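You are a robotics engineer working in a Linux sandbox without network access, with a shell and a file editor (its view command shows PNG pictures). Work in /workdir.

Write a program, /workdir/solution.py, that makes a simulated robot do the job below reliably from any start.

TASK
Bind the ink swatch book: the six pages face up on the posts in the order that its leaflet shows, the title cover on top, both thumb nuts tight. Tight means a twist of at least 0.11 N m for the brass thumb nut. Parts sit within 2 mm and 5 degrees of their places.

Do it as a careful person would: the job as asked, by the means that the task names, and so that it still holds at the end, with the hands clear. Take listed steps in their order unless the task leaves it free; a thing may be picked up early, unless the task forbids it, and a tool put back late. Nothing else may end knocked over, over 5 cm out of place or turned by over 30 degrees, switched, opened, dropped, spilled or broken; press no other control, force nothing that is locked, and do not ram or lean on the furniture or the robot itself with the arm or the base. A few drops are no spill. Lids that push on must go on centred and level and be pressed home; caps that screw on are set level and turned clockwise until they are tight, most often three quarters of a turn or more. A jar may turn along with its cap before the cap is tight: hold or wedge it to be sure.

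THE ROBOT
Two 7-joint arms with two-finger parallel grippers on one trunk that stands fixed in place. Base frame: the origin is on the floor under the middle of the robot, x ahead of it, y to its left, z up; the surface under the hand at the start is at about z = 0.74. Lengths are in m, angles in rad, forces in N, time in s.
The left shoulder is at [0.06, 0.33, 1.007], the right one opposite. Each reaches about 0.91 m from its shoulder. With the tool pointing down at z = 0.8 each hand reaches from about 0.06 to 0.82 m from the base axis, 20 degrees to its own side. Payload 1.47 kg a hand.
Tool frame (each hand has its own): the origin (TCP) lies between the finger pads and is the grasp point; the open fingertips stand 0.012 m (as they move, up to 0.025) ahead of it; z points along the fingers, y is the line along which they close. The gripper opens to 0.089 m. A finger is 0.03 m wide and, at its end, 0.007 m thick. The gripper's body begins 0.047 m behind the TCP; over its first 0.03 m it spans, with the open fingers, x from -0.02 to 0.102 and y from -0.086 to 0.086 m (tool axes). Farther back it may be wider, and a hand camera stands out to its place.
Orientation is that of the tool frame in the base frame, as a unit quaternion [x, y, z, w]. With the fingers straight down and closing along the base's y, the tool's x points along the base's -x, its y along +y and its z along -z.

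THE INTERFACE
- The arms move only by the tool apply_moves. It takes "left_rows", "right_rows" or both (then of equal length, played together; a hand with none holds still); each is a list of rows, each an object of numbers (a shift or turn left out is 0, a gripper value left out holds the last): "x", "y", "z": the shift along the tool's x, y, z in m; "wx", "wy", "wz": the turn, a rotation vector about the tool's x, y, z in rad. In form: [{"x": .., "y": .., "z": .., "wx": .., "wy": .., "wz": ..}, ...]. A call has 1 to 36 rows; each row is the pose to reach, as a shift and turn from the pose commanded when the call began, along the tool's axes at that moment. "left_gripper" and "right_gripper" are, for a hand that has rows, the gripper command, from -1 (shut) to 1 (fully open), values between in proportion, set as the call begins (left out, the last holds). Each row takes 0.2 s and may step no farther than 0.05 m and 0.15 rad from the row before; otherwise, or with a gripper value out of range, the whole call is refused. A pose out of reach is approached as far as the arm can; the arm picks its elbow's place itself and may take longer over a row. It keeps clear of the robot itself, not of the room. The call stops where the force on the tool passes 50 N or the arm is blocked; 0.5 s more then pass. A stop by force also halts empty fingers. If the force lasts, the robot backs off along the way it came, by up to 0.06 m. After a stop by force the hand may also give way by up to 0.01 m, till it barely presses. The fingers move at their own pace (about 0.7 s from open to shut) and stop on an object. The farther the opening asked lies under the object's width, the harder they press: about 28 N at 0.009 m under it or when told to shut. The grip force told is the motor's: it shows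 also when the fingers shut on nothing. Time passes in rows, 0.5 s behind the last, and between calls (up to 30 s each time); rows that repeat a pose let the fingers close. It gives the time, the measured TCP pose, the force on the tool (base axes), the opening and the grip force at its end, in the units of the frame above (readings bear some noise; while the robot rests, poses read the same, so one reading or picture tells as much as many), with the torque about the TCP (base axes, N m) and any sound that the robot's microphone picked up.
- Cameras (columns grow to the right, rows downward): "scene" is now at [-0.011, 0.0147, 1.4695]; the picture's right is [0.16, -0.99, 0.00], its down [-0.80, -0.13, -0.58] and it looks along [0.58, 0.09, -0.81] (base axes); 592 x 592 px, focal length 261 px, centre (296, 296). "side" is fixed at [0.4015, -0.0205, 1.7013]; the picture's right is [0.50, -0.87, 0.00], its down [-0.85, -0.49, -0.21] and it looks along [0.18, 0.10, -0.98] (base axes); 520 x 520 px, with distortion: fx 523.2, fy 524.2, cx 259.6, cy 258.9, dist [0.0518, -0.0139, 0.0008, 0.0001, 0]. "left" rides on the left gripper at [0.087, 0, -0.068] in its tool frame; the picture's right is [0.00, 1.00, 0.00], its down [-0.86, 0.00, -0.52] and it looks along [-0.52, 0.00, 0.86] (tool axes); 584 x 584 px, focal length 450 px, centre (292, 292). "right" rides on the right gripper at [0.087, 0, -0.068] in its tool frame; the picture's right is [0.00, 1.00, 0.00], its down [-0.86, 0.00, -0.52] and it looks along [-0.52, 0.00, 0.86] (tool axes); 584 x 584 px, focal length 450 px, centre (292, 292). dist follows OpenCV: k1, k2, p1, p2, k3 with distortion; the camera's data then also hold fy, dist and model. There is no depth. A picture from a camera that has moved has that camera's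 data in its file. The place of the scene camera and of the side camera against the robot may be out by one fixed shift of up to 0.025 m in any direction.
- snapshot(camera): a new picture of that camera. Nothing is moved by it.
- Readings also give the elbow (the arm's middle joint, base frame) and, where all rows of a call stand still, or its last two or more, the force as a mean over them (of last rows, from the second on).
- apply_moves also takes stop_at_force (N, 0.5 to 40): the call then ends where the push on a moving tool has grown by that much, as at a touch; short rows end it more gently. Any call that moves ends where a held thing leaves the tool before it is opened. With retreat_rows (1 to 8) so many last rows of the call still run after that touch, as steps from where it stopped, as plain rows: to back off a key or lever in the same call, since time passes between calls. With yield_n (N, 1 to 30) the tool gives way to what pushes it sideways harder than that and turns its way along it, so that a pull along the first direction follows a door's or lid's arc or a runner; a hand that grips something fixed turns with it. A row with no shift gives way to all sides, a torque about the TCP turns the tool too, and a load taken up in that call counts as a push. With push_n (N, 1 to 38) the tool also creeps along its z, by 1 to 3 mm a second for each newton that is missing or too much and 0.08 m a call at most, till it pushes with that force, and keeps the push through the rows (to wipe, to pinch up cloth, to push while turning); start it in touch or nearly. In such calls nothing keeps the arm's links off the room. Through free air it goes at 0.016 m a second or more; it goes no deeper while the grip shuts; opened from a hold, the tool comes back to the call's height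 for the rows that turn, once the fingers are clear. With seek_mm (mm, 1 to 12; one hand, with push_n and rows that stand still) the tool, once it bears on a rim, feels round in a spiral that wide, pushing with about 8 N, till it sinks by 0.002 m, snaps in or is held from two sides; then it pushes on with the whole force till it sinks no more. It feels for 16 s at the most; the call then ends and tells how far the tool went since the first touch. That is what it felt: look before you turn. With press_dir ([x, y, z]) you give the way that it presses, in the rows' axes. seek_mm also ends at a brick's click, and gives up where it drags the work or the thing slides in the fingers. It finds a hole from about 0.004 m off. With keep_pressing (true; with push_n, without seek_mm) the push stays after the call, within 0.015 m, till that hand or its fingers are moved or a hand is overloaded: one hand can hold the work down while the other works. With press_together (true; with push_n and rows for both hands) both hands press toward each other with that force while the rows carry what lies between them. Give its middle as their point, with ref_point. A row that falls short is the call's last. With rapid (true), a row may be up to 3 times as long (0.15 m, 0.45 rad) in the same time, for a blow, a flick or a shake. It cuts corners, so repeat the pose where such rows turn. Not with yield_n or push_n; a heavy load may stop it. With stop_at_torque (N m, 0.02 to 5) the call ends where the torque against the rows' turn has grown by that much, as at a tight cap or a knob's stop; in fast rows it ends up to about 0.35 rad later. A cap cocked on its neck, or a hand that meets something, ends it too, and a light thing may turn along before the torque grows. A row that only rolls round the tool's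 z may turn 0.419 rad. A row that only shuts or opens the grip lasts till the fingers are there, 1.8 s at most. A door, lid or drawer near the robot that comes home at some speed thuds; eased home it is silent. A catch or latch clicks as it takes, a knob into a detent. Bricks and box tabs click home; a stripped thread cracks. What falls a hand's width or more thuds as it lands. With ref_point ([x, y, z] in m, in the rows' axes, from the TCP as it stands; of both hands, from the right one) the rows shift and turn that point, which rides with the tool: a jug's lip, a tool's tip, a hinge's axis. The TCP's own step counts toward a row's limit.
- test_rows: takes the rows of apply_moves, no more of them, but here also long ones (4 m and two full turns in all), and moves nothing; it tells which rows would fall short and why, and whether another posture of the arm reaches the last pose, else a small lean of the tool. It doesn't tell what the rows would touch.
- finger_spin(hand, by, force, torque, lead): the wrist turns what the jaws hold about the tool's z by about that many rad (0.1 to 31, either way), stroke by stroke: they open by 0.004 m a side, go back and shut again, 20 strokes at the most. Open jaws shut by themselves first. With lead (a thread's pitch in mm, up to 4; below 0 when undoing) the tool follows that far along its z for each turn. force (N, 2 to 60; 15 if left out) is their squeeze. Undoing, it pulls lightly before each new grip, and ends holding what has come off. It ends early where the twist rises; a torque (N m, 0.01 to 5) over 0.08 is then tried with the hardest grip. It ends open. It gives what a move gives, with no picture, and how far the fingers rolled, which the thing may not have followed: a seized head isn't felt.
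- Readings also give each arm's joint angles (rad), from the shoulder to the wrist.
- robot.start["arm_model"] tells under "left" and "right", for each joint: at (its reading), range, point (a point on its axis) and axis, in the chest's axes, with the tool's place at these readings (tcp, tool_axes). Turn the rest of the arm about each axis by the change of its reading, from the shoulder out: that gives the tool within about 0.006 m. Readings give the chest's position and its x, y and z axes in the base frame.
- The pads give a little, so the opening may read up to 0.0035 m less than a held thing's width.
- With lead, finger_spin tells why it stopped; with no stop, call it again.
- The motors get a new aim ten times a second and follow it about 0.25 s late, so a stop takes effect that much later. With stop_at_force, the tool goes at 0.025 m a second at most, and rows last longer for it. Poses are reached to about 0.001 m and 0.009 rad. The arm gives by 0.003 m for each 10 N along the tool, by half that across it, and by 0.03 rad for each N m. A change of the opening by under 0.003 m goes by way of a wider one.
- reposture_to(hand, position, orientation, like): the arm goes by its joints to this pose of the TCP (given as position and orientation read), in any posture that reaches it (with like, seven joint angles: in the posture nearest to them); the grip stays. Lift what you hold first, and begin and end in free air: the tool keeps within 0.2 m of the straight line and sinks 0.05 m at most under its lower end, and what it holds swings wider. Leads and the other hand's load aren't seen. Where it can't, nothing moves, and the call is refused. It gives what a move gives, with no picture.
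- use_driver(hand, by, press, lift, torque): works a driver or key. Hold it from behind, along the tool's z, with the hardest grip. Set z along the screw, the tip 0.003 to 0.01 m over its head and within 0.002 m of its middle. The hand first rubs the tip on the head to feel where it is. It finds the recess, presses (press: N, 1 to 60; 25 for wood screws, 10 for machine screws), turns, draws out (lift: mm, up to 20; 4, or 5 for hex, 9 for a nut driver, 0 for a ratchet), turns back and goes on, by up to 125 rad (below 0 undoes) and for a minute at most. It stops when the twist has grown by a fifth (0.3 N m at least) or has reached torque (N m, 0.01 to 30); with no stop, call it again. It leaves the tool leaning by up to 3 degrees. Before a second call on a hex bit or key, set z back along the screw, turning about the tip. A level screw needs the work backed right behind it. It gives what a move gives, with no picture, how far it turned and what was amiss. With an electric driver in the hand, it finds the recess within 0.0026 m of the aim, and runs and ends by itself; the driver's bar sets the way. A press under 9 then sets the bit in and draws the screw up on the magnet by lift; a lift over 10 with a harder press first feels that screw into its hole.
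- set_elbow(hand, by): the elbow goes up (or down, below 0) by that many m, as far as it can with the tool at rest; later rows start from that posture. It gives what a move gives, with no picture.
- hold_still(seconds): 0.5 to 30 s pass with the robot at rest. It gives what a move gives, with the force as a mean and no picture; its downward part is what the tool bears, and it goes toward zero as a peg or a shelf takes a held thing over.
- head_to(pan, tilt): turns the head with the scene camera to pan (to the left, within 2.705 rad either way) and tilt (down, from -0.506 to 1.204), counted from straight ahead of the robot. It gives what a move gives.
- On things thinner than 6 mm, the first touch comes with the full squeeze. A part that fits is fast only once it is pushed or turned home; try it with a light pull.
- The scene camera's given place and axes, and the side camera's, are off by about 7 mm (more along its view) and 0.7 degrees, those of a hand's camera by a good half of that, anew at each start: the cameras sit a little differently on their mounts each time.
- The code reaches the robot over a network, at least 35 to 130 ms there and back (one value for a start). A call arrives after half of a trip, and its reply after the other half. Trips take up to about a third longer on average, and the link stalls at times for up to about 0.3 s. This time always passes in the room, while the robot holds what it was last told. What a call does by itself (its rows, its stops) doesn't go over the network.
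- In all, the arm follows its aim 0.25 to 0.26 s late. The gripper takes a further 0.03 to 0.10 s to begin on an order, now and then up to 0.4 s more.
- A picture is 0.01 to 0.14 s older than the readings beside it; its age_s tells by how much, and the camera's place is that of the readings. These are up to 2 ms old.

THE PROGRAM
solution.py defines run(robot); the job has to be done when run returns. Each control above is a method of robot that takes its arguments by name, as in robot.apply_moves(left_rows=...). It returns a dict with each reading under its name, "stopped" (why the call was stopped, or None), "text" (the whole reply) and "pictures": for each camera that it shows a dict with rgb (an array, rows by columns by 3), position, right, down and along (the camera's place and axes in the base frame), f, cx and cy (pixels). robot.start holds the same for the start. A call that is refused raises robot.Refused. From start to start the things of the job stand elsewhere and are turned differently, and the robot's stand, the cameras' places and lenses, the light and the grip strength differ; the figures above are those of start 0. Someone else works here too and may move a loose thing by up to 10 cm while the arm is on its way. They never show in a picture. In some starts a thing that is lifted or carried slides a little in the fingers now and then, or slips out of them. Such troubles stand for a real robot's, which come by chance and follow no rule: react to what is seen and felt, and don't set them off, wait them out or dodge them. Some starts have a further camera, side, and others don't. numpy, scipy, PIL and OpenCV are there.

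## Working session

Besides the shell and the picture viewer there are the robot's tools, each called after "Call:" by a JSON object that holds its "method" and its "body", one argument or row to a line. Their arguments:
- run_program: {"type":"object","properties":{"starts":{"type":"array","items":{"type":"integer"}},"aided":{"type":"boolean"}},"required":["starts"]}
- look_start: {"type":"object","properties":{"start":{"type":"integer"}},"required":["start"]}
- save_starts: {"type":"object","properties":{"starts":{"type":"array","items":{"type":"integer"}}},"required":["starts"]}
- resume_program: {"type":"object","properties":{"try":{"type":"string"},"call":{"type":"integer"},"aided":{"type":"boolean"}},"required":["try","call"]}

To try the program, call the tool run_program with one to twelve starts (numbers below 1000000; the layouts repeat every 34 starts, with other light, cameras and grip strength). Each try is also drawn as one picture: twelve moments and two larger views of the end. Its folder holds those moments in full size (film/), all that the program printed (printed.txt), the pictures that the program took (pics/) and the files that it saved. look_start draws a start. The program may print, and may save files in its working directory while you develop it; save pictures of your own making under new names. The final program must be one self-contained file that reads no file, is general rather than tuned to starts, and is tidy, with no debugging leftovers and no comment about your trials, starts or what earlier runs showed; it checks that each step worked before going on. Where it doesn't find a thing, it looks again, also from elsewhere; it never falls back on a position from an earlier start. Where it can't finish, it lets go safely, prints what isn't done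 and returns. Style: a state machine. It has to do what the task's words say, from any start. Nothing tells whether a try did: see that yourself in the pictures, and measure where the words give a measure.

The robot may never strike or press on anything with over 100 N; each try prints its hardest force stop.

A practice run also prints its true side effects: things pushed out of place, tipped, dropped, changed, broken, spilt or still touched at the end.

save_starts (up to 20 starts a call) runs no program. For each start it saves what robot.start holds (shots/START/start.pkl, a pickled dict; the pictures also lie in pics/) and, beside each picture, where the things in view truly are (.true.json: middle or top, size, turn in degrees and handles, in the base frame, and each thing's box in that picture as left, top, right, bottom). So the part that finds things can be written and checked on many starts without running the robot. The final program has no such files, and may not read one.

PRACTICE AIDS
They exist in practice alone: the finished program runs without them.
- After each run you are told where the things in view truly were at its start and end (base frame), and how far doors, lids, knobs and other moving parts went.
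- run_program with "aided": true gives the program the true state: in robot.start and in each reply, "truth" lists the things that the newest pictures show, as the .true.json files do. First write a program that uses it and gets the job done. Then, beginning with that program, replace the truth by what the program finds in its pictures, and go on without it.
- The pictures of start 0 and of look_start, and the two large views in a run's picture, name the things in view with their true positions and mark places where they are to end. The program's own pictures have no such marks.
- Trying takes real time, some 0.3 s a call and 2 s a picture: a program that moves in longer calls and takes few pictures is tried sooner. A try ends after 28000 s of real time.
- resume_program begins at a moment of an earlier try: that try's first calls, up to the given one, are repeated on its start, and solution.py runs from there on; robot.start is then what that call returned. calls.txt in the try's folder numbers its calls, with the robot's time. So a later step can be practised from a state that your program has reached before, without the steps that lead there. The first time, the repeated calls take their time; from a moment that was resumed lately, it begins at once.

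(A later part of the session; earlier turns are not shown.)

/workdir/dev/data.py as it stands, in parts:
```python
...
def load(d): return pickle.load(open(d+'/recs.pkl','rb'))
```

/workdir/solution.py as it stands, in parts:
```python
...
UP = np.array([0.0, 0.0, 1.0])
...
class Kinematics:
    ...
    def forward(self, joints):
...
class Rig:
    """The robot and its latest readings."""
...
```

```bash
cd /workdir; sed -n '470,640p' runs/013_start7/log.txt | grep -v brass_spots | cut -c1-200 | sed 's/el\[.*q\[[^]]*\]//; s/T\[717.  52. 778.\] yaw45.0 tilt0//'
```

```text
    c250 t494 apply_ r n2 [ 592.1 -288.5  802.7] y-179 p-50 r0 o19.4 g28 F[ 0.7 -0.3 -0.2]   
SET_NUT 1 t494 c250 real1090
    c251 t497 apply_ r n11 [726.2 -12.9 826.3] y180 p-10 r0 o19.4 g28 F[ 1.   0.1 -0.1]   
    c252 LOOK v93 r [726.  -13.1 826.4] y180 p-10 r0
      best_nut 0.0s: [718.5 -13.2 805.4] tilt0.2 az-166 s0.91/0.71  T[718. -12. 801.] yaw-105.0 tilt0
      see_held_nut: grip [-11.2   0.1  19.3] axis [ 17.7   0.4 -98.4]
    c253 t498 apply_ r n2 [725.4 -12.4 815.4] y-180 p-11 r0 o19.4 g28 F[ 0.4  0.4 -0.5]   
    c254 LOOK v94 r [725.2 -12.3 815.5] y-180 p-10 r0
      best_nut 0.0s: [717.8 -12.6 794.4] tilt0.3 az-165 s0.91/0.71  T[717. -12. 790.] yaw-105.0 tilt0
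      see_held_nut: grip [-11.2   0.1  19.3] axis [ 17.7   0.4 -98.4]
    c255 t501 apply_ r n10 [725.  -12.1 808.4] y180 p-10 r0 o19.4 g28 F[-0.5 -0.3  0.4]  t_force=3 STOP stopped in row 8 (right hand): the force on the tool chan
    c256 LOOK v95 r [725.1 -11.9 808.5] y180 p-10 r0
      best_nut 0.0s: [717.5 -12.1 787.5] tilt0.3 az-20 s0.84/0.71 T[717.  53. 778.] yaw45.0 tilt0 T[717. -11. 783.] yaw-105.0 tilt0
      see_held_nut: grip [-11.2   0.1  19.3] axis [ 17.7   0.4 -98.4]
    c257 t502 apply_ r n1 [725.1 -12.  808.4] y180 p-10 r0 o31.4 g0 F[ 0.4 -0.3 -0.4]  gripper=-0.28 
    c258 t503 apply_ r n2 [724.7 -11.4 843.7] y180 p-10 r0 o31.4 g0 F[-0.5 -0.1 -0.3]   
TIGHTEN 1 t503 c258 real1112
    c259 t505 apply_ r n6 [716.7 -13.1 827.1] y-154 p-3 r0 o29.9 g0 F[-0.2  1.1 -0.2]  gripper=-0.33 
    c260 LOOK v96 r [716.7 -13.2 827.2] y-154 p-3 r0
      best_nut 0.1s: [717.5 -12.5 787. ] tilt0.0 az94 s0.68/1.00 T[717.  53. 778.] yaw45.0 tilt0 T[717. -11. 783.] yaw-105.0 tilt0
    c261 t508 apply_ r n10 [717.3 -14.  807. ] y-154 p-3 r-0 o29.9 g0 F[-0.4  0.4 -0.2]  t_force=4 
    c262 t567 finger r n0 [716.3 -10.8 810.3] y46 p3 r-1 o30.8 g0 F[-0.3 -0.4  0.7]  by=20.0 force=15 torque=0.16 lead=0.8 
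      >> fingers rolled: 18.5 | strokes: 7 [-0.01, 0.02, 0.01]
    c263 t568 apply_ r n2 [716.6 -11.4 830.4] y46 p3 r-1 o30.8 g0 F[ 0.4 -1.1  1. ]   
CHOOSE 1 t568 c263 real1261
TIGHTEN 1 t568 c263 real1261
    c264 t573 apply_ r n22 [716.6 -12.4 828.8] y-154 p-3 r0 o30.8 g0 F[-0.5  0.4 -0.2]  gripper=-0.33 
    c265 LOOK v97 r [716.5 -12.4 829. ] y-154 p-3 r-0
      best_nut 0.1s: [717.5 -12.6 785.5] tilt0.0 az-151 s0.21/1.00 T[726.  54. 782.] yaw37.0 tilt3 T[717. -10. 783.] yaw-76.0 tilt3
FIND_NUT 1 t573 c265 real1266
    c266 t578 apply_ r n21 [707.6 -30.6 861.3] y60 p15 r-0 o88.7 g0 F[ 0.  -0.7 -0.2]  gripper=1.0 
    c267 LOOK v98 r [708.1 -30.1 861.6] y60 p15 r-0
    c268 t582 apply_ r n17 [697.5 -12.5 862.3] y180 p-15 r0 o88.7 g0 F[-1.3 -0.7 -0.1]  gripper=1.0 
    c269 LOOK v99 r [696.9 -12.7 861.7] y180 p-15 r0
    c270 t586 apply_ r n17 [700.2 -22.5 862.6] y-60 p-0 r15 o88.7 g0 F[ 0.1 -0.7 -0.2]  gripper=1.0 
    c271 LOOK v100 r [701.3 -22.9 862.4] y-60 p-0 r15
      measure_nut 2.0s: [717.2 -10.3 787.1] tilt1.8 az-101 s0.85/1.00 T[726.  54. 782.] yaw37.0 tilt3 T[717. -10. 783.] yaw-76.0 tilt3
PICK_NUT 1 t586 c271 real1284
      plan_nut_grasp 32.7s: left [717.8 -10.5 806.8] y165 p-10 r0 open30 touchFalse then -5
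    c272 t620 apply_ r n17 [ 557.8 -359.3  968.7] y-180 p-0 r-0 o88.7 g0 F[0.7 0.3 0.3]   
    c273 t624 apply_ l n13 [676.3  31.3 865.9] y-90 p-0 r15 o88.4 g0 F[ 0.2 -0.3 -1. ]  gripper=1.0 
    c274 LOOK v101 l [676.7  31.  865.8] y-90 p-0 r15
    c275 t628 apply_ l n13 [703.2  19.  869.8] y-180 p-5 r0 o88.4 g0 F[ 0.5 -0.3 -0.1]  gripper=1.0 
    c276 LOOK v102 l [702.9  19.1 869.7] y-180 p-5 r0
    c277 t632 apply_ l n13 [675.8   8.3 865. ] y90 p0 r-15 o88.4 g0 F[-0.5  0.3 -0.6]  gripper=1.0 
    c278 LOOK v103 l [675.9   9.  865. ] y90 p0 r-15
    c279 t637 apply_ l n20 [680.8  -4.5 865.4] y-130 p-25 r-0 o88.4 g0 F[ 0.   0.3 -0.2]  gripper=1.0 
    c280 LOOK v104 l [680.8  -4.8 865.3] y-130 p-25 r-0
      measure_cover: None
    c281 t640 apply_ l n10 [718.1 -10.2 841.5] y165 p-10 r-0 o30.3 g0 F[0.3 0.3 0.2]  gripper=-0.33 
    c282 LOOK v105 l [718.1 -10.4 841.9] y165 p-10 r-0
      best_nut 0.0s: [717.5 -10.4 787.1] tilt0.0 az-93 s0.91/1.00 T[726.  54. 782.] yaw37.0 tilt3 T[717. -10. 783.] yaw-76.0 tilt3
    c283 t641 apply_ l n2 [718.2 -10.4 824.9] y165 p-10 r0 o30.3 g0 F[ 0.1 -0.3  0.7]   
    c284 t644 apply_ l n11 [718.5 -10.7 806.4] y165 p-10 r0 o30.3 g0 F[-0.1  1.2 -0.2]  t_force=4 
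    c285 t645 apply_ l n1 [718.6 -10.5 806.5] y165 p-10 r0 o19.9 g28 F[0.6 0.5 0.6]  gripper=-0.82 
    c286 LOOK v106 l [718.  -10.6 806.7] y165 p-10 r0
      best_nut 0.1s: [717.3 -10.9 787.1] tilt0.0 az-136 s0.82/0.69 T[726.  54. 782.] yaw37.0 tilt2 T[717. -10. 782.] yaw-75.0 tilt2
    c287 t646 apply_ l n2 [718.  -11.6 837. ] y165 p-10 r0 o19.9 g28 F[-0.2  0.  -1.8]   
LAY_NUT_DOWN 1 t646 c287 real1382
    c288 t651 apply_ l n21 [512.1 166.  790.2] y30 p-5 r0 o19.6 g28 F[-3.7  2.9 13.4]   
    c289 t652 set_el l n0 [512.3 165.9 789.7] y30 p-5 r-0 o19.6 g28 F[-2.9  1.2 11. ]  by=0.01 
    c290 t653 apply_ l n2 [512.7 166.4 787.2] y30 p-5 r-0 o19.6 g28 F[-5.1  2.9 17.9]   
    c291 t654 apply_ l n15 [512.1 166.3 787.1] y30 p-5 r0 o19.6 g28 F[-1.5 -0.6  1.4]  t_force=2.5 STOP stopped in row 2 (left hand): the force on the tool chang
    c292 t655 apply_ l n1 [511.3 166.8 787. ] y30 p-5 r0 o32.5 g0 F[-0.1 -0.2  0.7]  gripper=-0.28 
    c293 t656 apply_ l n2 [511.4 166.5 821.5] y30 p-5 r0 o32.5 g0 F[-0.2 -0.9  0.4]   
FIND_NUT 1 t656 c293 real1426
    c294 t658 apply_ l n7 [513.2 167.1 826.9] y60 p0 r-0 o88.9 g0 F[-0.5  0.8 -0.2]  gripper=1.0 
    c295 LOOK v107 l [513.5 167.5 826.6] y60 p0 r-0
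    c296 t663 apply_ l n17 [514.6 168.  826.8] y-180 p0 r0 o88.9 g0 F[0.6 0.9 0.1]  gripper=1.0 
    c297 LOOK v108 l [514.3 167.9 827. ] y180 p0 r0
    c298 t667 apply_ l n17 [514.2 168.7 826.8] y-60 p-0 r-0 o88.9 g0 F[0.4 0.3 0.1]  gripper=1.0 
    c299 LOOK v109 l [514.7 168.2 826.6] y-60 p-0 r-0
      measure_nut 1.7s: [514.1 167.7 772.2] tilt3.2 az-50 s0.83/1.00 T[560. 123. 766.] yaw-90.0 tilt0 T[514. 168. 769.] yaw152.0 tilt0
PICK_NUT 1 t667 c299 real1440
      plan_nut_grasp 3.2s: right [510.8 167.7 791.2] y180 p-10 r0 open30 touchFalse then None
    c300 t676 apply_ l n17 [557.7 399.6 969.2] y180 p-0 r0 o88.9 g0 F[ 0.4 -0.5  1.1]   
    c301 t679 apply_ r n13 [676.2   7.6 865. ] y90 p-0 r-15 o88.7 g0 F[0.5 0.3 0.1]  gripper=1.0 
    c302 LOOK v110 r [676.3   8.2 865.3] y90 p-0 r-15
    c303 t683 apply_ r n13 [703.   -5.3 866.9] y-179 p-5 r-15 o88.7 g0 F[ 0.4  0.5 -0.3]  gripper=1.0 
    c304 LOOK v111 r [702.8  -5.3 867.1] y-179 p-5 r-15
    c305 t686 apply_ r n13 [676.   30.5 866.6] y-90 p-0 r15 o88.7 g0 F[ 0.3  0.4 -0.8]  gripper=1.0 
    c306 LOOK v112 r [676.1  29.7 866.4] y-90 p-0 r15
    c307 t691 apply_ r n22 [667.3  38.5 862.4] y116 p-25 r-14 o88.7 g0 F[0.1 0.3 0.1]  gripper=1.0 
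    c308 LOOK v113 r [667.2  38.9 862.4] y116 p-25 r-14
      measure_cover: None
    c309 t694 apply_ r n12 [510.8 166.9 824.3] y180 p-10 r0 o29.5 g0 F[-0.4  1.2  0. ]  gripper=-0.33 
    c310 LOOK v114 r [510.3 166.7 824.4] y180 p-10 r0
      best_nut 0.0s: [513.8 167.3 772.2] tilt0.0 az-166 s1.00/1.00 T[560. 123. 766.] yaw-90.0 tilt0 T[514. 168. 769.] yaw152.0 tilt0
    c311 t696 apply_ r n2 [510.5 167.3 809.7] y-180 p-10 r-0 o29.5 g0 F[ 0.  -1.1 -0.7]   
    c312 t698 apply_ r n11 [510.8 167.3 790.3] y180 p-10 r0 o29.5 g0 F[-1.2  0.1  0. ]  t_force=4 
    c313 t700 apply_ r n1 [510.8 167.4 790.5] y180 p-10 r0 o19.9 g28 F[ 0.5 -0.4  0.7]  gripper=-0.82 
    c314 LOOK v115 r [510.7 167.4 790.3] y180 p-10 r0
      best_nut 0.0s: [513.8 167.2 772.2] tilt0.0 az-174 s0.97/0.66 T[560. 123. 766.] yaw-90.0 tilt0 T[514. 168. 769.] yaw152.0 tilt0
    c315 t701 apply_ r n2 [510.5 167.3 821.3] y180 p-10 r0 o19.9 g28 F[ 0.7  0.4 -1.9]   
SET_NUT 1 t701 c315 real1483
    c316 t703 apply_ r n10 [714.8 -13.2 820.9] y180 p-10 r0 o19.9 g27 F[-0.6  0.  -1.6]   
    c317 LOOK v116 r [714.4 -12.7 821. ] y180 p-10 r0
      best_nut 0.0s: [717.7 -13.  802.9] tilt0.3 az-173 s0.93/0.66 T[764. -57. 797.] yaw-90.0 tilt0 T[718. -12. 799.] yaw152.0 tilt0
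      see_held_nut: grip [ 0.   0.1 18.4] axis [ 17.1   0.4 -98.5]
    c318 t705 apply_ r n2 [715.  -12.4 812.9] y-180 p-10 r0 o19.9 g28 F[-0.4 -0.8 -1.9]   
    c319 LOOK v117 r [714.7 -12.3 812.5] y-180 p-10 r0
      best_nut 0.0s: [717.8 -12.5 794.4] tilt0.2 az-34 s0.93/0.66 T[764. -56. 788.] yaw-89.0 tilt0 T[718. -12. 791.] yaw153.0 tilt0
      see_held_nut: grip [ 0.   0.1 18.4] axis [ 17.1   0.4 -98.5]
    c320 t707 apply_ r n10 [713.6 -12.  805.3] y180 p-10 r0 o19.9 g28 F[ 0.1 -0.4 -0.5]  t_force=3 STOP stopped in row 9 (right hand): the force on the tool changed
    c321 LOOK v118 r [713.7 -12.  805.3] y180 p-10 r0
      best_nut 0.0s: [716.9 -12.2 787.2] tilt0.3 az-158 s0.97/0.66 T[763. -56. 781.] yaw-90.0 tilt0 T[717. -11. 784.] yaw152.0 tilt0
      see_held_nut: grip [ 0.   0.1 18.4] axis [ 17.1   0.4 -98.5]
    c322 t708 apply_ r n1 [713.6 -12.  805.2] y180 p-10 r0 o31.9 g0 F[-0.3  0.1  1.4]  gripper=-0.28 
    c323 t710 apply_ r n2 [714.  -12.  840.4] y180 p-10 r0 o31.9 g0 F[ 0.2  0.8 -0.7]   
TIGHTEN 1 t710 c323 real1521
    c324 t711 apply_ r n6 [716.2 -13.2 827. ] y-154 p-3 r-0 o29.4 g0 F[0.4 0.1 0. ]  gripper=-0.33 
    c325 LOOK v119 r [716.1 -12.9 826.9] y-154 p-3 r0
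      best_nut 0.1s: [717.4 -12.4 786.1] tilt0.5 az100 s0.72/1.00 T[763. -57. 780.] yaw-92.0 tilt2 T[719. -11. 784.] yaw150.0 tilt2
    c326 t714 apply_ r n10 [716.7 -13.  806.3] y-154 p-3 r0 o29.4 g0 F[ 0.  -0.1 -0.2]  t_force=4 
    c327 t775 finger r n0 [715.8 -10.9 808.1] y45 p3 r-1 o29.9 g0 F[-0.3  0.3  0.5]  by=20.0 force=15 torque=0.16 lead=0.8 
      >> fingers rolled: 18.5 | strokes: 7 [0.0, 0.0, -0.01]
    c328 t776 apply_ r n2 [715.8 -10.7 828.5] y45 p3 r-1 o29.9 g0 F[-0.1 -0.3  0.2]   
CHOOSE 1 t776 c328 real1659
TIGHTEN 1 t776 c328 real1659
    c329 t781 apply_ r n23 [716.1 -13.5 826.3] y-154 p-3 r-0 o29.9 g0 F[-0.1  0.2 -0.5]  gripper=-0.33 
    c330 LOOK v120 r [716.1 -14.1 826.4] y-154 p-3 r-0
      best_nut 0.1s: [717.5 -12.6 781. ] tilt0.1 az76 s0.20/1.00 T[730. -70. 781.] yaw-126.0 tilt0 T[719.  -7. 781.] yaw179.0 tilt0
FIND_NUT 1 t781 c330 real1663
    c331 t786 apply_ r n21 [707.2 -29.5 860.9] y60 p15 r-0 o88.5 g0 F[-0.1 -0.1  0.2]  gripper=1.0 
    c332 LOOK v121 r [707.5 -28.9 861.3] y60 p15 r-0
    c333 t790 apply_ r n17 [698.1 -13.2 860.8] y180 p-15 r-0 o88.5 g0 F[-0.2  0.3 -0.3]  gripper=1.0 
    c334 LOOK v122 r [698.  -13.2 860.5] y180 p-15 r0
    c335 t794 apply_ r n17 [698.9 -21.3 861.2] y-60 p-0 r15 o88.5 g0 F[-1.   0.4  0.2]  gripper=1.0 
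    c336 LOOK v123 r [699.6 -22.  861. ] y-60 p-0 r15
      measure_nut 1.6s: [718.9  -7.2 785.7] tilt1.9 az-69 s0.91/1.00 T[730. -70. 781.] yaw-126.0 tilt0 T[719.  -7. 781.] yaw179.0 tilt0
PICK_NUT 1 t794 c336 real1677
      plan_nut_grasp 31.1s: left [719.5  -7.3 805.4] y165 p-10 r0 open30 touchFalse then -5
    c337 t829 apply_ r n17 [ 559.5 -360.2  969.9] y180 p0 r-0 o88.5 g0 F[-0.4  0.3 -0.3]   
    c338 t832 apply_ l n13 [677.1  31.6 866.9] y-90 p-0 r15 o88.9 g0 F[0.  0.4 0.5]  gripper=1.0 
    c339 LOOK v124 l [677.3  31.4 866.7] y-90 p-0 r15
    c340 t837 apply_ l n13 [700.8  18.  869.3] y-180 p-5 r-0 o88.9 g0 F[0.1 0.5 0.2]  gripper=1.0 
    c341 LOOK v125 l [700.2  18.5 869.6] y-180 p-5 r-0
    c342 t840 apply_ l n13 [677.1   7.8 866.8] y90 p-0 r-15 o88.9 g0 F[-0.1 -0.6 -0.3]  gripper=1.0 
    c343 LOOK v126 l [677.5   8.6 866.5] y90 p-0 r-15
    c344 t845 apply_ l n20 [680.   -3.7 864.8] y-130 p-25 r-0 o88.9 g0 F[-0.2  0.1  0.6]  gripper=1.0 
    c345 LOOK v127 l [679.8  -4.  864.4] y-130 p-25 r-0
      measure_cover: None
    c346 t848 apply_ l n10 [720.3  -7.2 841.2] y165 p-10 r-0 o29.8 g0 F[-0.9 -0.4 -0.3]  gripper=-0.33 
    c347 LOOK v128 l [719.9  -7.4 841. ] y165 p-10 r-0
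      best_nut 0.0s: [719.   -7.5 785.7] tilt0.0 az-34 s0.93/1.00 T[730. -70. 781.] yaw-126.0 tilt0 T[719.  -7. 781.] yaw179.0 tilt0
    c348 t849 apply_ l n2 [718.9  -7.  821.6] y165 p-10 r-0 o29.8 g0 F[-0.5 -0.3 -0.4]   
    c349 t852 apply_ l n10 [720.   -8.1 805.9] y165 p-10 r-0 o29.8 g0 F[-0.1 -0.4 -0.9]  t_force=4 
    c350 t852 apply_ l n1 [720.1  -8.1 806.1] y165 p-10 r0 o19.6 g29 F[-0.6  0.1  1.2]  gripper=-0.82 
    c351 LOOK v129 l [720.   -8.1 806.3] y165 p-10 r-0
      best_nut 0.0s: [718.8  -8.  785.7] tilt0.0 az-92 s0.76/0.70 T[730. -70. 781.] yaw-125.0 tilt0 T[719.  -7. 781.] yaw179.0 tilt0
    c352 t854 apply_ l n2 [721.2  -8.7 838.4] y165 p-10 r0 o19.6 g28 F[ 0.3  0.  -0.5]   
LAY_NUT_DOWN 1 t854 c352 real1756
    c353 t859 apply_ l n21 [511.9 166.3 789. ] y30 p-5 r0 o19.6 g29 F[0.  1.2 7.6]   
```

```bash
cd /workdir/dev; cat t_plan.py | head -40; cat > t_reach.py <<'E'
import sys,pickle; sys.path.insert(0,'/workdir')
from solution import *
s=pickle.load(open('/workdir/shots/7/start.pkl','rb'))
class R: start=s
rig=Rig(R)
for h in rig.hands:
    k=h.kinematics
    print(h.name,k.shoulder,k.wrist_back,k.straight)
    np.set_printoptions(precision=4,suppress=True)
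    print(k.forward([0,0,0,0,0,0,0])[1], k.forward([0]*7)[0].p)
    for q in (k.straight,k.straight+.1,k.straight+.2,k.straight+.3,k.straight+.4):
        print(round(q,2),np.linalg.norm(k.forward([0,0,0,q,0,0,0])[1][5]-k.shoulder))
    for p in ([.717,.052,.803],[.717,-.012,.803],[.717,-.012,.807],[.717,.038,.803]):
        w=np.array(p)+UP*k.wrist_back; print(p,np.linalg.norm(w-k.shoulder))
E
python3 t_reach.py; rm -f log.txt; python3 - <<'E'
import json,glob
for n in range(34):
    f=glob.glob(f'/workdir/shots/{n}/pics/*scene*.true.json')
    if not f: print(n,'none'); continue
    d=json.load(open(f[0])); d=d if isinstance(d,list) else d.get('things',d)
    print(n,[ (t['centre'][:2]) for t in d if 'post' in t['name']], end=' ')
E
```

```text
from off import *
import json
def truth_of(n):
    th={}
    for f in glob.glob(f'/workdir/shots/{n}/pics/*.true.json'):
        for t in json.load(open(f))['things']: th[(t['name'],tuple(t['centre']))]=t
    return list(th.values())
def make(n):
    class R: start=pickle.load(open(f'/workdir/shots/{n}/start.pkl','rb'))
    rig=Rig(R); th=truth_of(n); sc=Scene()
    S=true_sheets(th); g=[s for s in S if s.name=='title'][0].pose.p-[0.11,0.08,0]
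    sc.set_cover(PostCover(level([g[0],g[1],0.755],-math.pi/2),ON_A_LEVEL)); sc.leaflet_foot=0.125+0.03
    sc.sheets={s.name:s for s in S}; sc.risers=[level([*s.pose.p[:2],0.76],s.pose.yaw) for s in S]
    for t in th:
        if 'nut' in t['name']:
            R_=turn([0,(-1 if t['centre'][0]<g[0] else 1)*t['tilt']*DEG,0]); c=np.array(t['centre']); z=(0.752 if c[2]>0.755 else 0.74)+nut_height(t['tilt']*DEG)
            sc.nuts.append(Nut(Pose([*(c+R_[:,2]*0.0015)[:2],z],R_)))
    for h in rig.hands: h.parking.p[1]=g[1]+0.38*h.side; h.pictured=h.parking
    return rig,sc
def desc(P):
    if P is None: return 'None'
    y=math.atan2(-P.R[0,1],P.R[1,1]); return f"y{y/DEG:.0f} p{-math.asin(P.R[2,0])/DEG:.0f}"+(f" r{math.asin(P.R[2,1])/DEG:.0f}" if abs(P.R[2,1])>0.01 else '')
if __name__=='__main__':
  for n in map(int,sys.argv[1:]):
    rig,sc=make(n); out=[]; t0=time.time()
    for name in ('black','purple','blue','teal','green','red','title'):
        if name not in sc.sheets: out.append('?'); sc.bound.append(name); continue
        g=plan_sheet_grasp(sc,sc.sheets[name],rig.hands)
        out.append(f"{name[:3]}:"+('NONE' if g is None else f"{g.hand.name[0]} {desc(g.pose)} s{sc.sheets[name].pose.local(g.pose.place([0,0,0.018]))[0]*1e3:.0f}>{desc(g.then)}"))
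        del sc.sheets[name]; sc.bound.append(name)
    print(n,sc.cover.pose.p[:2],' | '.join(out),'%.1fs'%(time.time()-t0))
    for i,nut in enumerate(list(sc.nuts)):
        for k in range(4):
            t0=time.time(); g=plan_nut_grasp(sc,nut,rig.hands,i)
            if g is None: print('      nut',nut.pose.p,slope(nut.axis)/DEG,'NONE'); break
            sc.nuts.remove(nut); grip=g.pose.inverse()@nut.pose
            P=nut_on_post_pose(sc,g.hand,i,grip) if g.then is None else nut_rest_pose(sc,g.hand,grip,g.then)
            left=slope((P[1]@grip).R[:,2])
            if g.then is not None or slope(nut.axis)>0.01 or desc(g.pose)[-2:] not in ('p0','-0'): print('      nut',nut.pose.p*1e3,'t%.0f'%(slope(nut.axis)/DEG),g.hand.name[0],desc(g.pose),grip.p*1e3,'post' if g.then is None else 'rest',desc(P[1]),P[1].p,'cost %.2f left %.0f'%(P[0],left/DEG),'%.1fs'%(time.time()-t0))
            if g.then is None: break
left [0.1 0.3 1. ] 0.24679647999943682 0.4
[[ 0.0601  0.33    1.007 ]
 [ 0.0601  0.33    1.007 ]
 [ 0.06    0.3301  1.3   ]
 [ 0.1125  0.33    1.3   ]
 [ 0.0349  0.33    1.6425]
 [ 0.0349  0.33    1.6425]
 [-0.041   0.33    1.7395]] [-0.0411  0.33    1.8893]
0.4 0.648882478227135
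0.5 0.6480747167387456
0.6 0.6456582205318921
0.7 0.6416391550645312
0.8 0.6360277788139727
[0.717, 0.052, 0.803] 0.7146247518105864
[0.717, -0.012, 0.803] 0.741870344400113
[0.717, -0.012, 0.807] 0.7421118377578528
[0.717, 0.038, 0.803] 0.7201869256660678
right [ 0.0603 -0.33    1.007 ] 0.24680152000024333 0.4
[[ 0.0603 -0.33    1.007 ]
 [ 0.0603 -0.33    1.007 ]
 [ 0.0603 -0.3299  1.3   ]
 [ 0.1128 -0.3299  1.3   ]
 [ 0.0353 -0.33    1.6425]
 [ 0.0353 -0.33    1.6425]
 [-0.0407 -0.33    1.7395]] [-0.0407 -0.33    1.8893]
0.4 0.648866117350715
0.5 0.6480597608678542
0.6 0.6456446677676997
0.7 0.6416269994869812
0.8 0.6360170101859717
[0.717, 0.052, 0.803] 0.7608879660727532
[0.717, -0.012, 0.803] 0.7308581045006829
[0.717, -0.012, 0.807] 0.7311032629350885
[0.717, 0.038, 0.803] 0.7539570073381713
0 [[0.6, 0.07]] 1 [[0.6, 0.02]] 2 [[0.6, 0.07]] 3 [[0.6, -0.03]] 4 [[0.6, 0.02]] 5 [[0.6, -0.08]] 6 [[0.6, 0.02]] 7 [[0.7, 0.02]] 8 [[0.6, -0.08]] 9 [[0.55, 0.07]] 10 [[0.6, 0.07]] 11 [[0.55, 0.02]] 12 [[0.55, -0.03]] 13 [[0.55, 0.07]] 14 [[0.55, 0.07]] 15 [[0.55, -0.03]] 16 [[0.55, 0.07]] 17 [[0.55, 0.12]] 18 [[0.6, 0.07]] 19 [[0.6, -0.08]] 20 [[0.6, 0.02]] 21 [[0.6, 0.07]] 22 [[0.55, 0.02]] 23 [[0.65, 0.07]] 24 [[0.6, 0.02]] 25 [[0.55, 0.12]] 26 [[0.55, -0.03]] 27 [[0.55, 0.12]] 28 [[0.55, -0.03]] 29 [] 30 [[0.6, 0.07]] 31 [[0.55, 0.07]] 32 [[0.55, 0.02]] 33 [[0.6, -0.03]] 
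```

```bash
cd /workdir; for n in 1 3 5 7 12 14 17 18 21 26 29 30; do echo -n "$n: "; grep -E "measure_cover|calibrate:" runs/013_start$n/log.txt | head -4 | sed 's/.*calibrate: mount \(\[[^]]*\]\).*/M\1/; s/ *measure_cover: \(\[[^]]*\]\).*/\1/' | tr '\n' ' '; echo; done; cat src/c_view.py
```

```text
1: M[ 4.5 -1.4  6.2] [600.6  20.  755.7] M[-0.8 -3.8 -8.9] [599.9  19.2 754.6] 
3: M[ 0.7 -0.3  6.4] [600.5 -30.  757.1] M[-0.5 -4.4 -8. ] [599.6 -30.3 754.9] 
5: M[ -6.8   1.4 -11. ] [600.2 -80.1 755.9] M[5.5 2.9 7.6] [599.4 -79.6 754.5] 
7: M[-0.8  3.6 -3.7] [700.1  19.6 757.1] M[1.5 1.7 4.3] [699.1  20.1 754.1] 
12: M[-3.2 -2.6  4.1] [550.3 -29.6 755.2] M[-0.2  0.4 -6. ] [549.8 -30.3 754.2] 
14: M[ 1.2 -2.4 -2. ] [549.7  70.7 755.9] M[ 1.3 -2.  -1.7] [551.   70.4 754.8] 
17: M[ 0.   2.3 -6.4] [550.4 120.4 756. ] M[ 1.3 -0.1  2.4] [550.5 119.1 754.8] 
18: M[ 2.9 -0.4 -0.6] [599.7  69.4 756.3] M[-2.6  3.1  5.7] [599.3  70.4 754.6] 
21: M[-2.7  2.1 -8.8] [600.7  69.9 756.4] M[6.9 1.8 1.2] [599.6  69.6 754.6] 
26: M[-0.5 -4.4  4.3] [550.8 -30.4 755.9] M[0.2 3.4 1.7] [549.7 -30.7 754.4] 
29: M[ 1.7 -5.4  0.7] [700.1  70.9 755.5] M[-4.2 -1.8  6.6] [700.7  69.9 755.2] 
30: M[-1.4  1.4  6.2] [599.7  69.6 756.4] M[ 0.1 -0.7  1.7] [599.   70.2 754.7] 


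# ---------------------------------------------------------------- pictures
def sample(image, pixels):
    """Bilinear values of an image at pixel positions of any shape (..., 2)."""
    flat = np.asarray(pixels, np.float32).reshape(-1, 2)
    count = len(flat)
    flat = np.vstack([flat, np.zeros((1024 - count % 1024, 2), np.float32)]).reshape(-1, 1024, 2)
    values = cv2.remap(image, flat, None, cv2.INTER_LINEAR, borderMode=cv2.BORDER_REPLICATE)
    return values.reshape(-1, *image.shape[2:])[:count].reshape(np.shape(pixels)[:-1] + image.shape[2:])


def blur(image, sigma):
    return cv2.GaussianBlur(image, (0, 0), sigma)


class View:
    """One picture of a hand camera, with the means to go between pixels and places."""

    def __init__(self, picture, hand):
        self.hand = hand
        self.opening = hand.opening
        self.rgb = blur(np.asarray(picture["rgb"], np.float32)[..., :3], 0.6)
        red, green, blue = np.moveaxis(np.log(self.rgb + 8), 2, 0)
        glare = np.clip((self.rgb[..., 0] - 240) / 12, 0, 1) * np.clip((green - blue) / 0.12, 0, 1)
        self.brass = np.maximum(1.6 * green - 0.6 * red - blue, np.where(glare > 0, 0.6 * glare, -1)).astype(np.float32)
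        self.warmth = blur(red - blue, 1.0)
        u, _, vt = np.linalg.svd(np.column_stack([picture["right"], picture["down"], picture["along"]]))
        self.reported = Pose(picture["position"], u @ vt)
        self.focal = np.array([picture["f"], picture.get("fy", picture["f"])], float)
        self.centre = np.array([picture["cx"], picture["cy"]], float) - 0.5
        self.clear = self.mask_fingers()

    @property
    def tool(self):
        return self.reported.shifted(self.hand.frame_error) @ MOUNT.inverse()

    @property
    def camera(self):
        return self.reported.shifted(self.hand.frame_error) @ self.hand.mount_error

    def mask_fingers(self):
        clear = np.zeros(self.rgb.shape[:2], np.uint8)
        clear[4:-4, 4:-4] = 1
        tip, inner = tip_reach(self.opening), self.opening / 2
        for side in (-1, 1):
            hull = np.vstack([grid([-0.016, 0.016], [inner - 0.001, inner + 0.008], [tip + 0.001, tip - 0.03]),
                              grid([-0.018, 0.018], [inner - 0.001, inner + 0.03], [tip - 0.04, -0.06])])
            pixels = self.pixels(self.tool.place(hull * [1, side, 1]))
            cv2.fillConvexPoly(clear, cv2.convexHull(pixels.round().astype(np.int32)), 0)
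        return clear

    def pixels(self, points):
        local = self.camera.local(points)
        return local[..., :2] / np.maximum(local[..., 2:], 0.01) * self.focal + self.centre

    def rays(self, pixels):
        flat = (np.asarray(pixels) - self.centre) / self.focal
        return unit(np.concatenate([flat, np.ones_like(flat[..., :1])], axis=-1) @ self.camera.R.T)

    def on_level(self, pixels, z):
        rays, origin = self.rays(pixels), self.camera.p
        return origin + rays * (z - origin[2]) / np.minimum(rays[..., 2:], -1e-3)

    def shows(self, points):
        return sample(self.clear, self.pixels(points)) > 0

    def flatten(self, image, plane, size, step):
        """The image as it lies on a plane: columns along the plane's x, rows along its y, centred on its origin."""
        camera = self.camera
        corner = plane.place([-(size[0] - 1) * step / 2, -(size[1] - 1) * step / 2, 0])
        lens = np.array([[self.focal[0], 0, self.centre[0]], [0, self.focal[1], self.centre[1]], [0, 0, 1]])
        warp = lens @ camera.R.T @ np.column_stack([plane.R[:, 0] * step, plane.R[:, 1] * step, corner - camera.p])
        return cv2.warpPerspective(image, warp, size, flags=cv2.INTER_LINEAR | cv2.WARP_INVERSE_MAP)


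# ---------------------------------------------------------------- fitting shapes to pictures
BRIGHTER, DARKER, BRASS, DIFFERENT = range(4)
PRINT, HOLE, OUTLINE, METAL = range(4)
FIT_TOLERANCE = np.array([1.0, 1.0, 1.0, 1.3])      # pixels, for each kind of edge


class Edges:
    """Points on a part's edges, each with the directions along the edge and across it from inside to outside.

    inside tells how the inside looks against the outside. Edges of one kind share an offset in the fit,
    which takes up the effect of blur and shading.
    """

    def __init__(self, points, along, across, inside, kind):
        self.points = np.asarray(points, float).reshape(-1, 3)
        self.along, self.across = (np.broadcast_to(v, self.points.shape) for v in (along, across))
        self.inside, self.kind = (np.broadcast_to(v, len(self.points)) for v in (inside, kind))

    def fields(self):
        return self.points, self.along, self.across, self.inside, self.kind

    def __add__(self, other):
        return Edges(*(np.concatenate(pair) for pair in zip(self.fields(), other.fields())))

    def __getitem__(self, keep):
        return Edges(*(field[keep] for field in self.fields()))

    def facing(self, eye):
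        return np.sum(self.across * (eye - self.points), axis=1) > 0

    def silhouette(self, eye, thickness):
        """For the top outline of a slab: on the sides that face the eye, the lower edge instead."""
        return Edges(self.points - np.outer(self.facing(eye), UP * thickness), *self.fields()[1:])


def line_edges(a, b, across, inside, kind, spacing=0.002):
    run = np.subtract(b, a)
    return Edges(np.linspace(a, b, max(2, round(np.linalg.norm(run) / spacing))), unit(run), across, inside, kind)


def box_edges(x0, y0, x1, y1, inside, kind, corner=0.0015):
    return (line_edges([x0 + corner, y0, 0], [x1 - corner, y0, 0], [0, -1, 0], inside, kind)
            + line_edges([x0 + corner, y1, 0], [x1 - corner, y1, 0], [0, 1, 0], inside, kind)
            + line_edges([x0, y0 + corner, 0], [x0, y1 - corner, 0], [-1, 0, 0], inside, kind)
            + line_edges([x1, y0 + corner, 0], [x1, y1 - corner, 0], [1, 0, 0], inside, kind))


def ring(count):
    angles = np.arange(count) * 2 * math.pi / count
    return np.column_stack([np.cos(angles), np.sin(angles), np.zeros(count)])


def ring_edges(centre, radius, count, inside, kind):
    return Edges(np.add(centre, radius * ring(count)), np.cross(UP, ring(count)), ring(count), inside, kind)


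def wall_edges(foot, height, radius, eye, inside, kind, spacing=0.0012):
    """The two sides of an upright cylinder as they are seen from the eye."""
    side = unit(np.cross(UP, eye - foot))
    one, other = (line_edges(foot + s * radius, foot + s * radius + UP * height, s, inside, kind, spacing) for s in (side, -side))
    return one + other


class Part:
    """A thing with a known shape. slack says how far a fit may take it from its anchor (shifts, then turns)."""

    def __init__(self, pose, slack):
        self.pose, self.anchor, self.slack = pose, pose, np.array(slack, float)
        self.support = 0.0                 # the share of its edges in view that the last fit found
        self.seen = 0.0                    # the share of its edges that was in view

    def edges(self, eye):
        """The edges that show from this point; both in the part's own frame."""
        raise NotImplementedError


class Match:
    """The edges of one part as found in one picture, within reach (pixels) of where they are expected."""

    def __init__(self, part, view, reach):
        self.part, self.view = part, view
        edges = part.edges(part.pose.local(view.camera.p))
        self.total = len(edges.points)
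        edges = edges[view.shows(part.pose.place(edges.points))]
        self.points, self.kind = edges.points, edges.kind
        pixels, along, across = (view.pixels(part.pose.place(edges.points + 1e-4 * way)) for way in (0, edges.along, edges.across))
        along = unit(along - pixels)
        self.normal = along[:, ::-1] * [1, -1]
        self.normal *= np.sign(np.sum(self.normal * (across - pixels), axis=1))[:, None]
        steps = np.arange(-reach - 1.5, reach + 1.51, 0.5)
        lines = pixels[:, None] + steps[:, None] * self.normal[:, None]
        colour, brass = (sum(sample(image, lines + k * along[:, None]) for k in (-1, 0, 1)) / 3 for image in (view.rgb, view.brass))
        fall = (colour[:, :-4] - colour[:, 4:]) / (colour.mean(axis=(1, 2))[:, None, None] + 15)
        brass_fall = 0.6 * (brass[:, :-4] - brass[:, 4:])
        inside = edges.inside[:, None]
        response = np.select([inside == BRIGHTER, inside == DARKER, inside == BRASS], [fall.mean(axis=2), -fall.mean(axis=2), brass_fall],
                             np.sqrt((fall ** 2).mean(axis=2) + 0.3 * brass_fall ** 2))
        steps = steps[2:-2]
        peaks = (response[:, 1:-1] >= response[:, :-2]) & (response[:, 1:-1] >= response[:, 2:])
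        merit = peaks * np.clip(response[:, 1:-1], 0, None) ** 0.5 * np.exp(-(steps[1:-1] / reach) ** 2)
        best, rows = merit.argmax(axis=1) + 1, np.arange(len(pixels))
        before, top, after = (response[rows, best + k] for k in (-1, 0, 1))
        shift = steps[best] + np.clip(0.25 * (before - after) / np.minimum(before - 2 * top + after, -1e-6), -0.5, 0.5)
        self.found = pixels + shift[:, None] * self.normal
        self.weight = np.clip((top - 0.02) / 0.06, 0, 1) * (merit[rows, best - 1] > 0)

    def linearise(self):
        """Residuals in pixels, and how they change as the part and as the camera's mount is moved."""
        camera, points = self.view.camera, self.part.pose.place(self.points)
        seen = camera.local(points)
        normal = self.normal * self.view.focal / seen[:, 2:]
        gradient = np.column_stack([normal, -np.sum(normal * seen[:, :2], axis=1) / seen[:, 2]])
        by_mount = -np.column_stack([gradient, np.cross(seen, gradient)])
        gradient = gradient @ camera.R.T
        by_part = np.column_stack([gradient, np.cross(points - self.part.pose.p, gradient)])
        return np.sum(self.normal * (self.view.pixels(points) - self.found), axis=1), by_part, by_mount


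def adjust(parts, matches, widths, calibrate=None):
    """Robust least squares on matched edges: moves the parts, and the camera mount of the hand to calibrate."""
    count = 6 * len(parts)
    growth = np.zeros(4)
    stiffness = np.r_[np.concatenate([part.slack for part in parts]), [0.02 if calibrate else 1e-8] * 6, [0.1] * 4] ** -2.0
    for width in widths:
        strayed = [np.r_[part.pose.p - part.anchor.p, turn_vector(part.pose.R @ part.anchor.R.T)] for part in parts]
        H, g = np.diag(stiffness), stiffness * np.r_[np.concatenate(strayed), np.zeros(6), growth]
        for match in matches:
            residual, by_part, by_mount = match.linearise()
            residual = residual + growth[match.kind]
            weight = match.weight / (1 + (residual / width) ** 2) ** 2
            J = np.column_stack([by_part, by_mount, np.eye(4)[match.kind]])
            index = np.r_[6 * parts.index(match.part) + np.arange(6), count + np.arange(10)]
            H[np.ix_(index, index)] += J.T @ (J * weight[:, None])
            g[index] += J.T @ (weight * residual)
        scale = np.diag(H) ** -0.5
        step = -scale * np.linalg.solve(H * scale * scale[:, None], g * scale)
        for part, own in zip(parts, step[:count].reshape(-1, 6)):
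            part.pose = part.pose.nudged(own)
        if calibrate:
            calibrate.mount_error = calibrate.mount_error @ Pose(step[count:count + 3], turn(step[count + 3:count + 6]))
        growth += step[-4:]
    for part in parts:
        own = [match for match in matches if match.part is part]
        hits = sum(np.sum((np.abs(match.linearise()[0] + growth[match.kind]) < FIT_TOLERANCE[match.kind]) & (match.weight > 0.3)) for match in own)
        part.support = hits / max(sum(len(match.points) for match in own), 20)
        part.seen = max((len(match.points) / match.total for match in own), default=0.0)


def fit(parts, views, reaches=(8, 5, 3, 2), calibrate=None):
    """Move the parts till their edges lie on those in the pictures."""
    for reach in reaches:
        matches = [Match(part, view, reach) for part in parts for view in views]
        adjust(parts, matches, (reach, 0.5 * reach, 0.3 * reach), calibrate)


def match_pattern(view, image, plane, extent, pattern, step, least, most, turns=range(0, 360, 10)):
    """Places on a plane where the image resembles a pattern of that pixel size: poses of its middle, best first."""
    size, found = (round(extent / step),) * 2, []
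    for angle in turns:
        turned = plane @ level([0, 0, 0], angle * DEG)
        flat = view.flatten(image, turned, size, step)
        score = cv2.matchTemplate(flat, pattern, cv2.TM_CCOEFF_NORMED)
        for row, column in np.argwhere((score > least) & (score >= cv2.dilate(score, np.ones((9, 9), np.uint8)))):
            middle = (np.array([column, row]) + (np.array(pattern.shape[::-1]) - size[0]) / 2) * step
            pose = Pose(turned.place([*middle, 0]), turned.R)
            if flat[row:row + pattern.shape[0], column:column + pattern.shape[1]].std() > 0.04 and view.shows(pose.p):
                found.append((score[row, column], pose))
    best = []
    for _, pose in sorted(found, key=lambda item: -item[0]):
        if all(np.linalg.norm(pose.p - other.p) > 0.015 or pose.R[:, 0] @ other.R[:, 0] < 0.5 for other in best):
            best.append(pose)
    return best[:most]


def paint(bounds, step, boxes):
    """A pattern over bounds (x0, y0, x1, y1) from boxes (x0, y0, x1, y1, value), and the place of its middle."""
    x, y = np.meshgrid(np.arange(bounds[0], bounds[2], step), np.arange(bounds[1], bounds[3], step))
    pattern = np.zeros(x.shape, np.float32)
    for x0, y0, x1, y1, value in boxes:
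        cover = np.clip(np.minimum(x - x0, x1 - x) / step + 0.5, 0, 1) * np.clip(np.minimum(y - y0, y1 - y) / step + 0.5, 0, 1)
        pattern += cover * (value - pattern)
    return blur(pattern, 0.7), np.array([x.mean(), y.mean(), 0.0])
```

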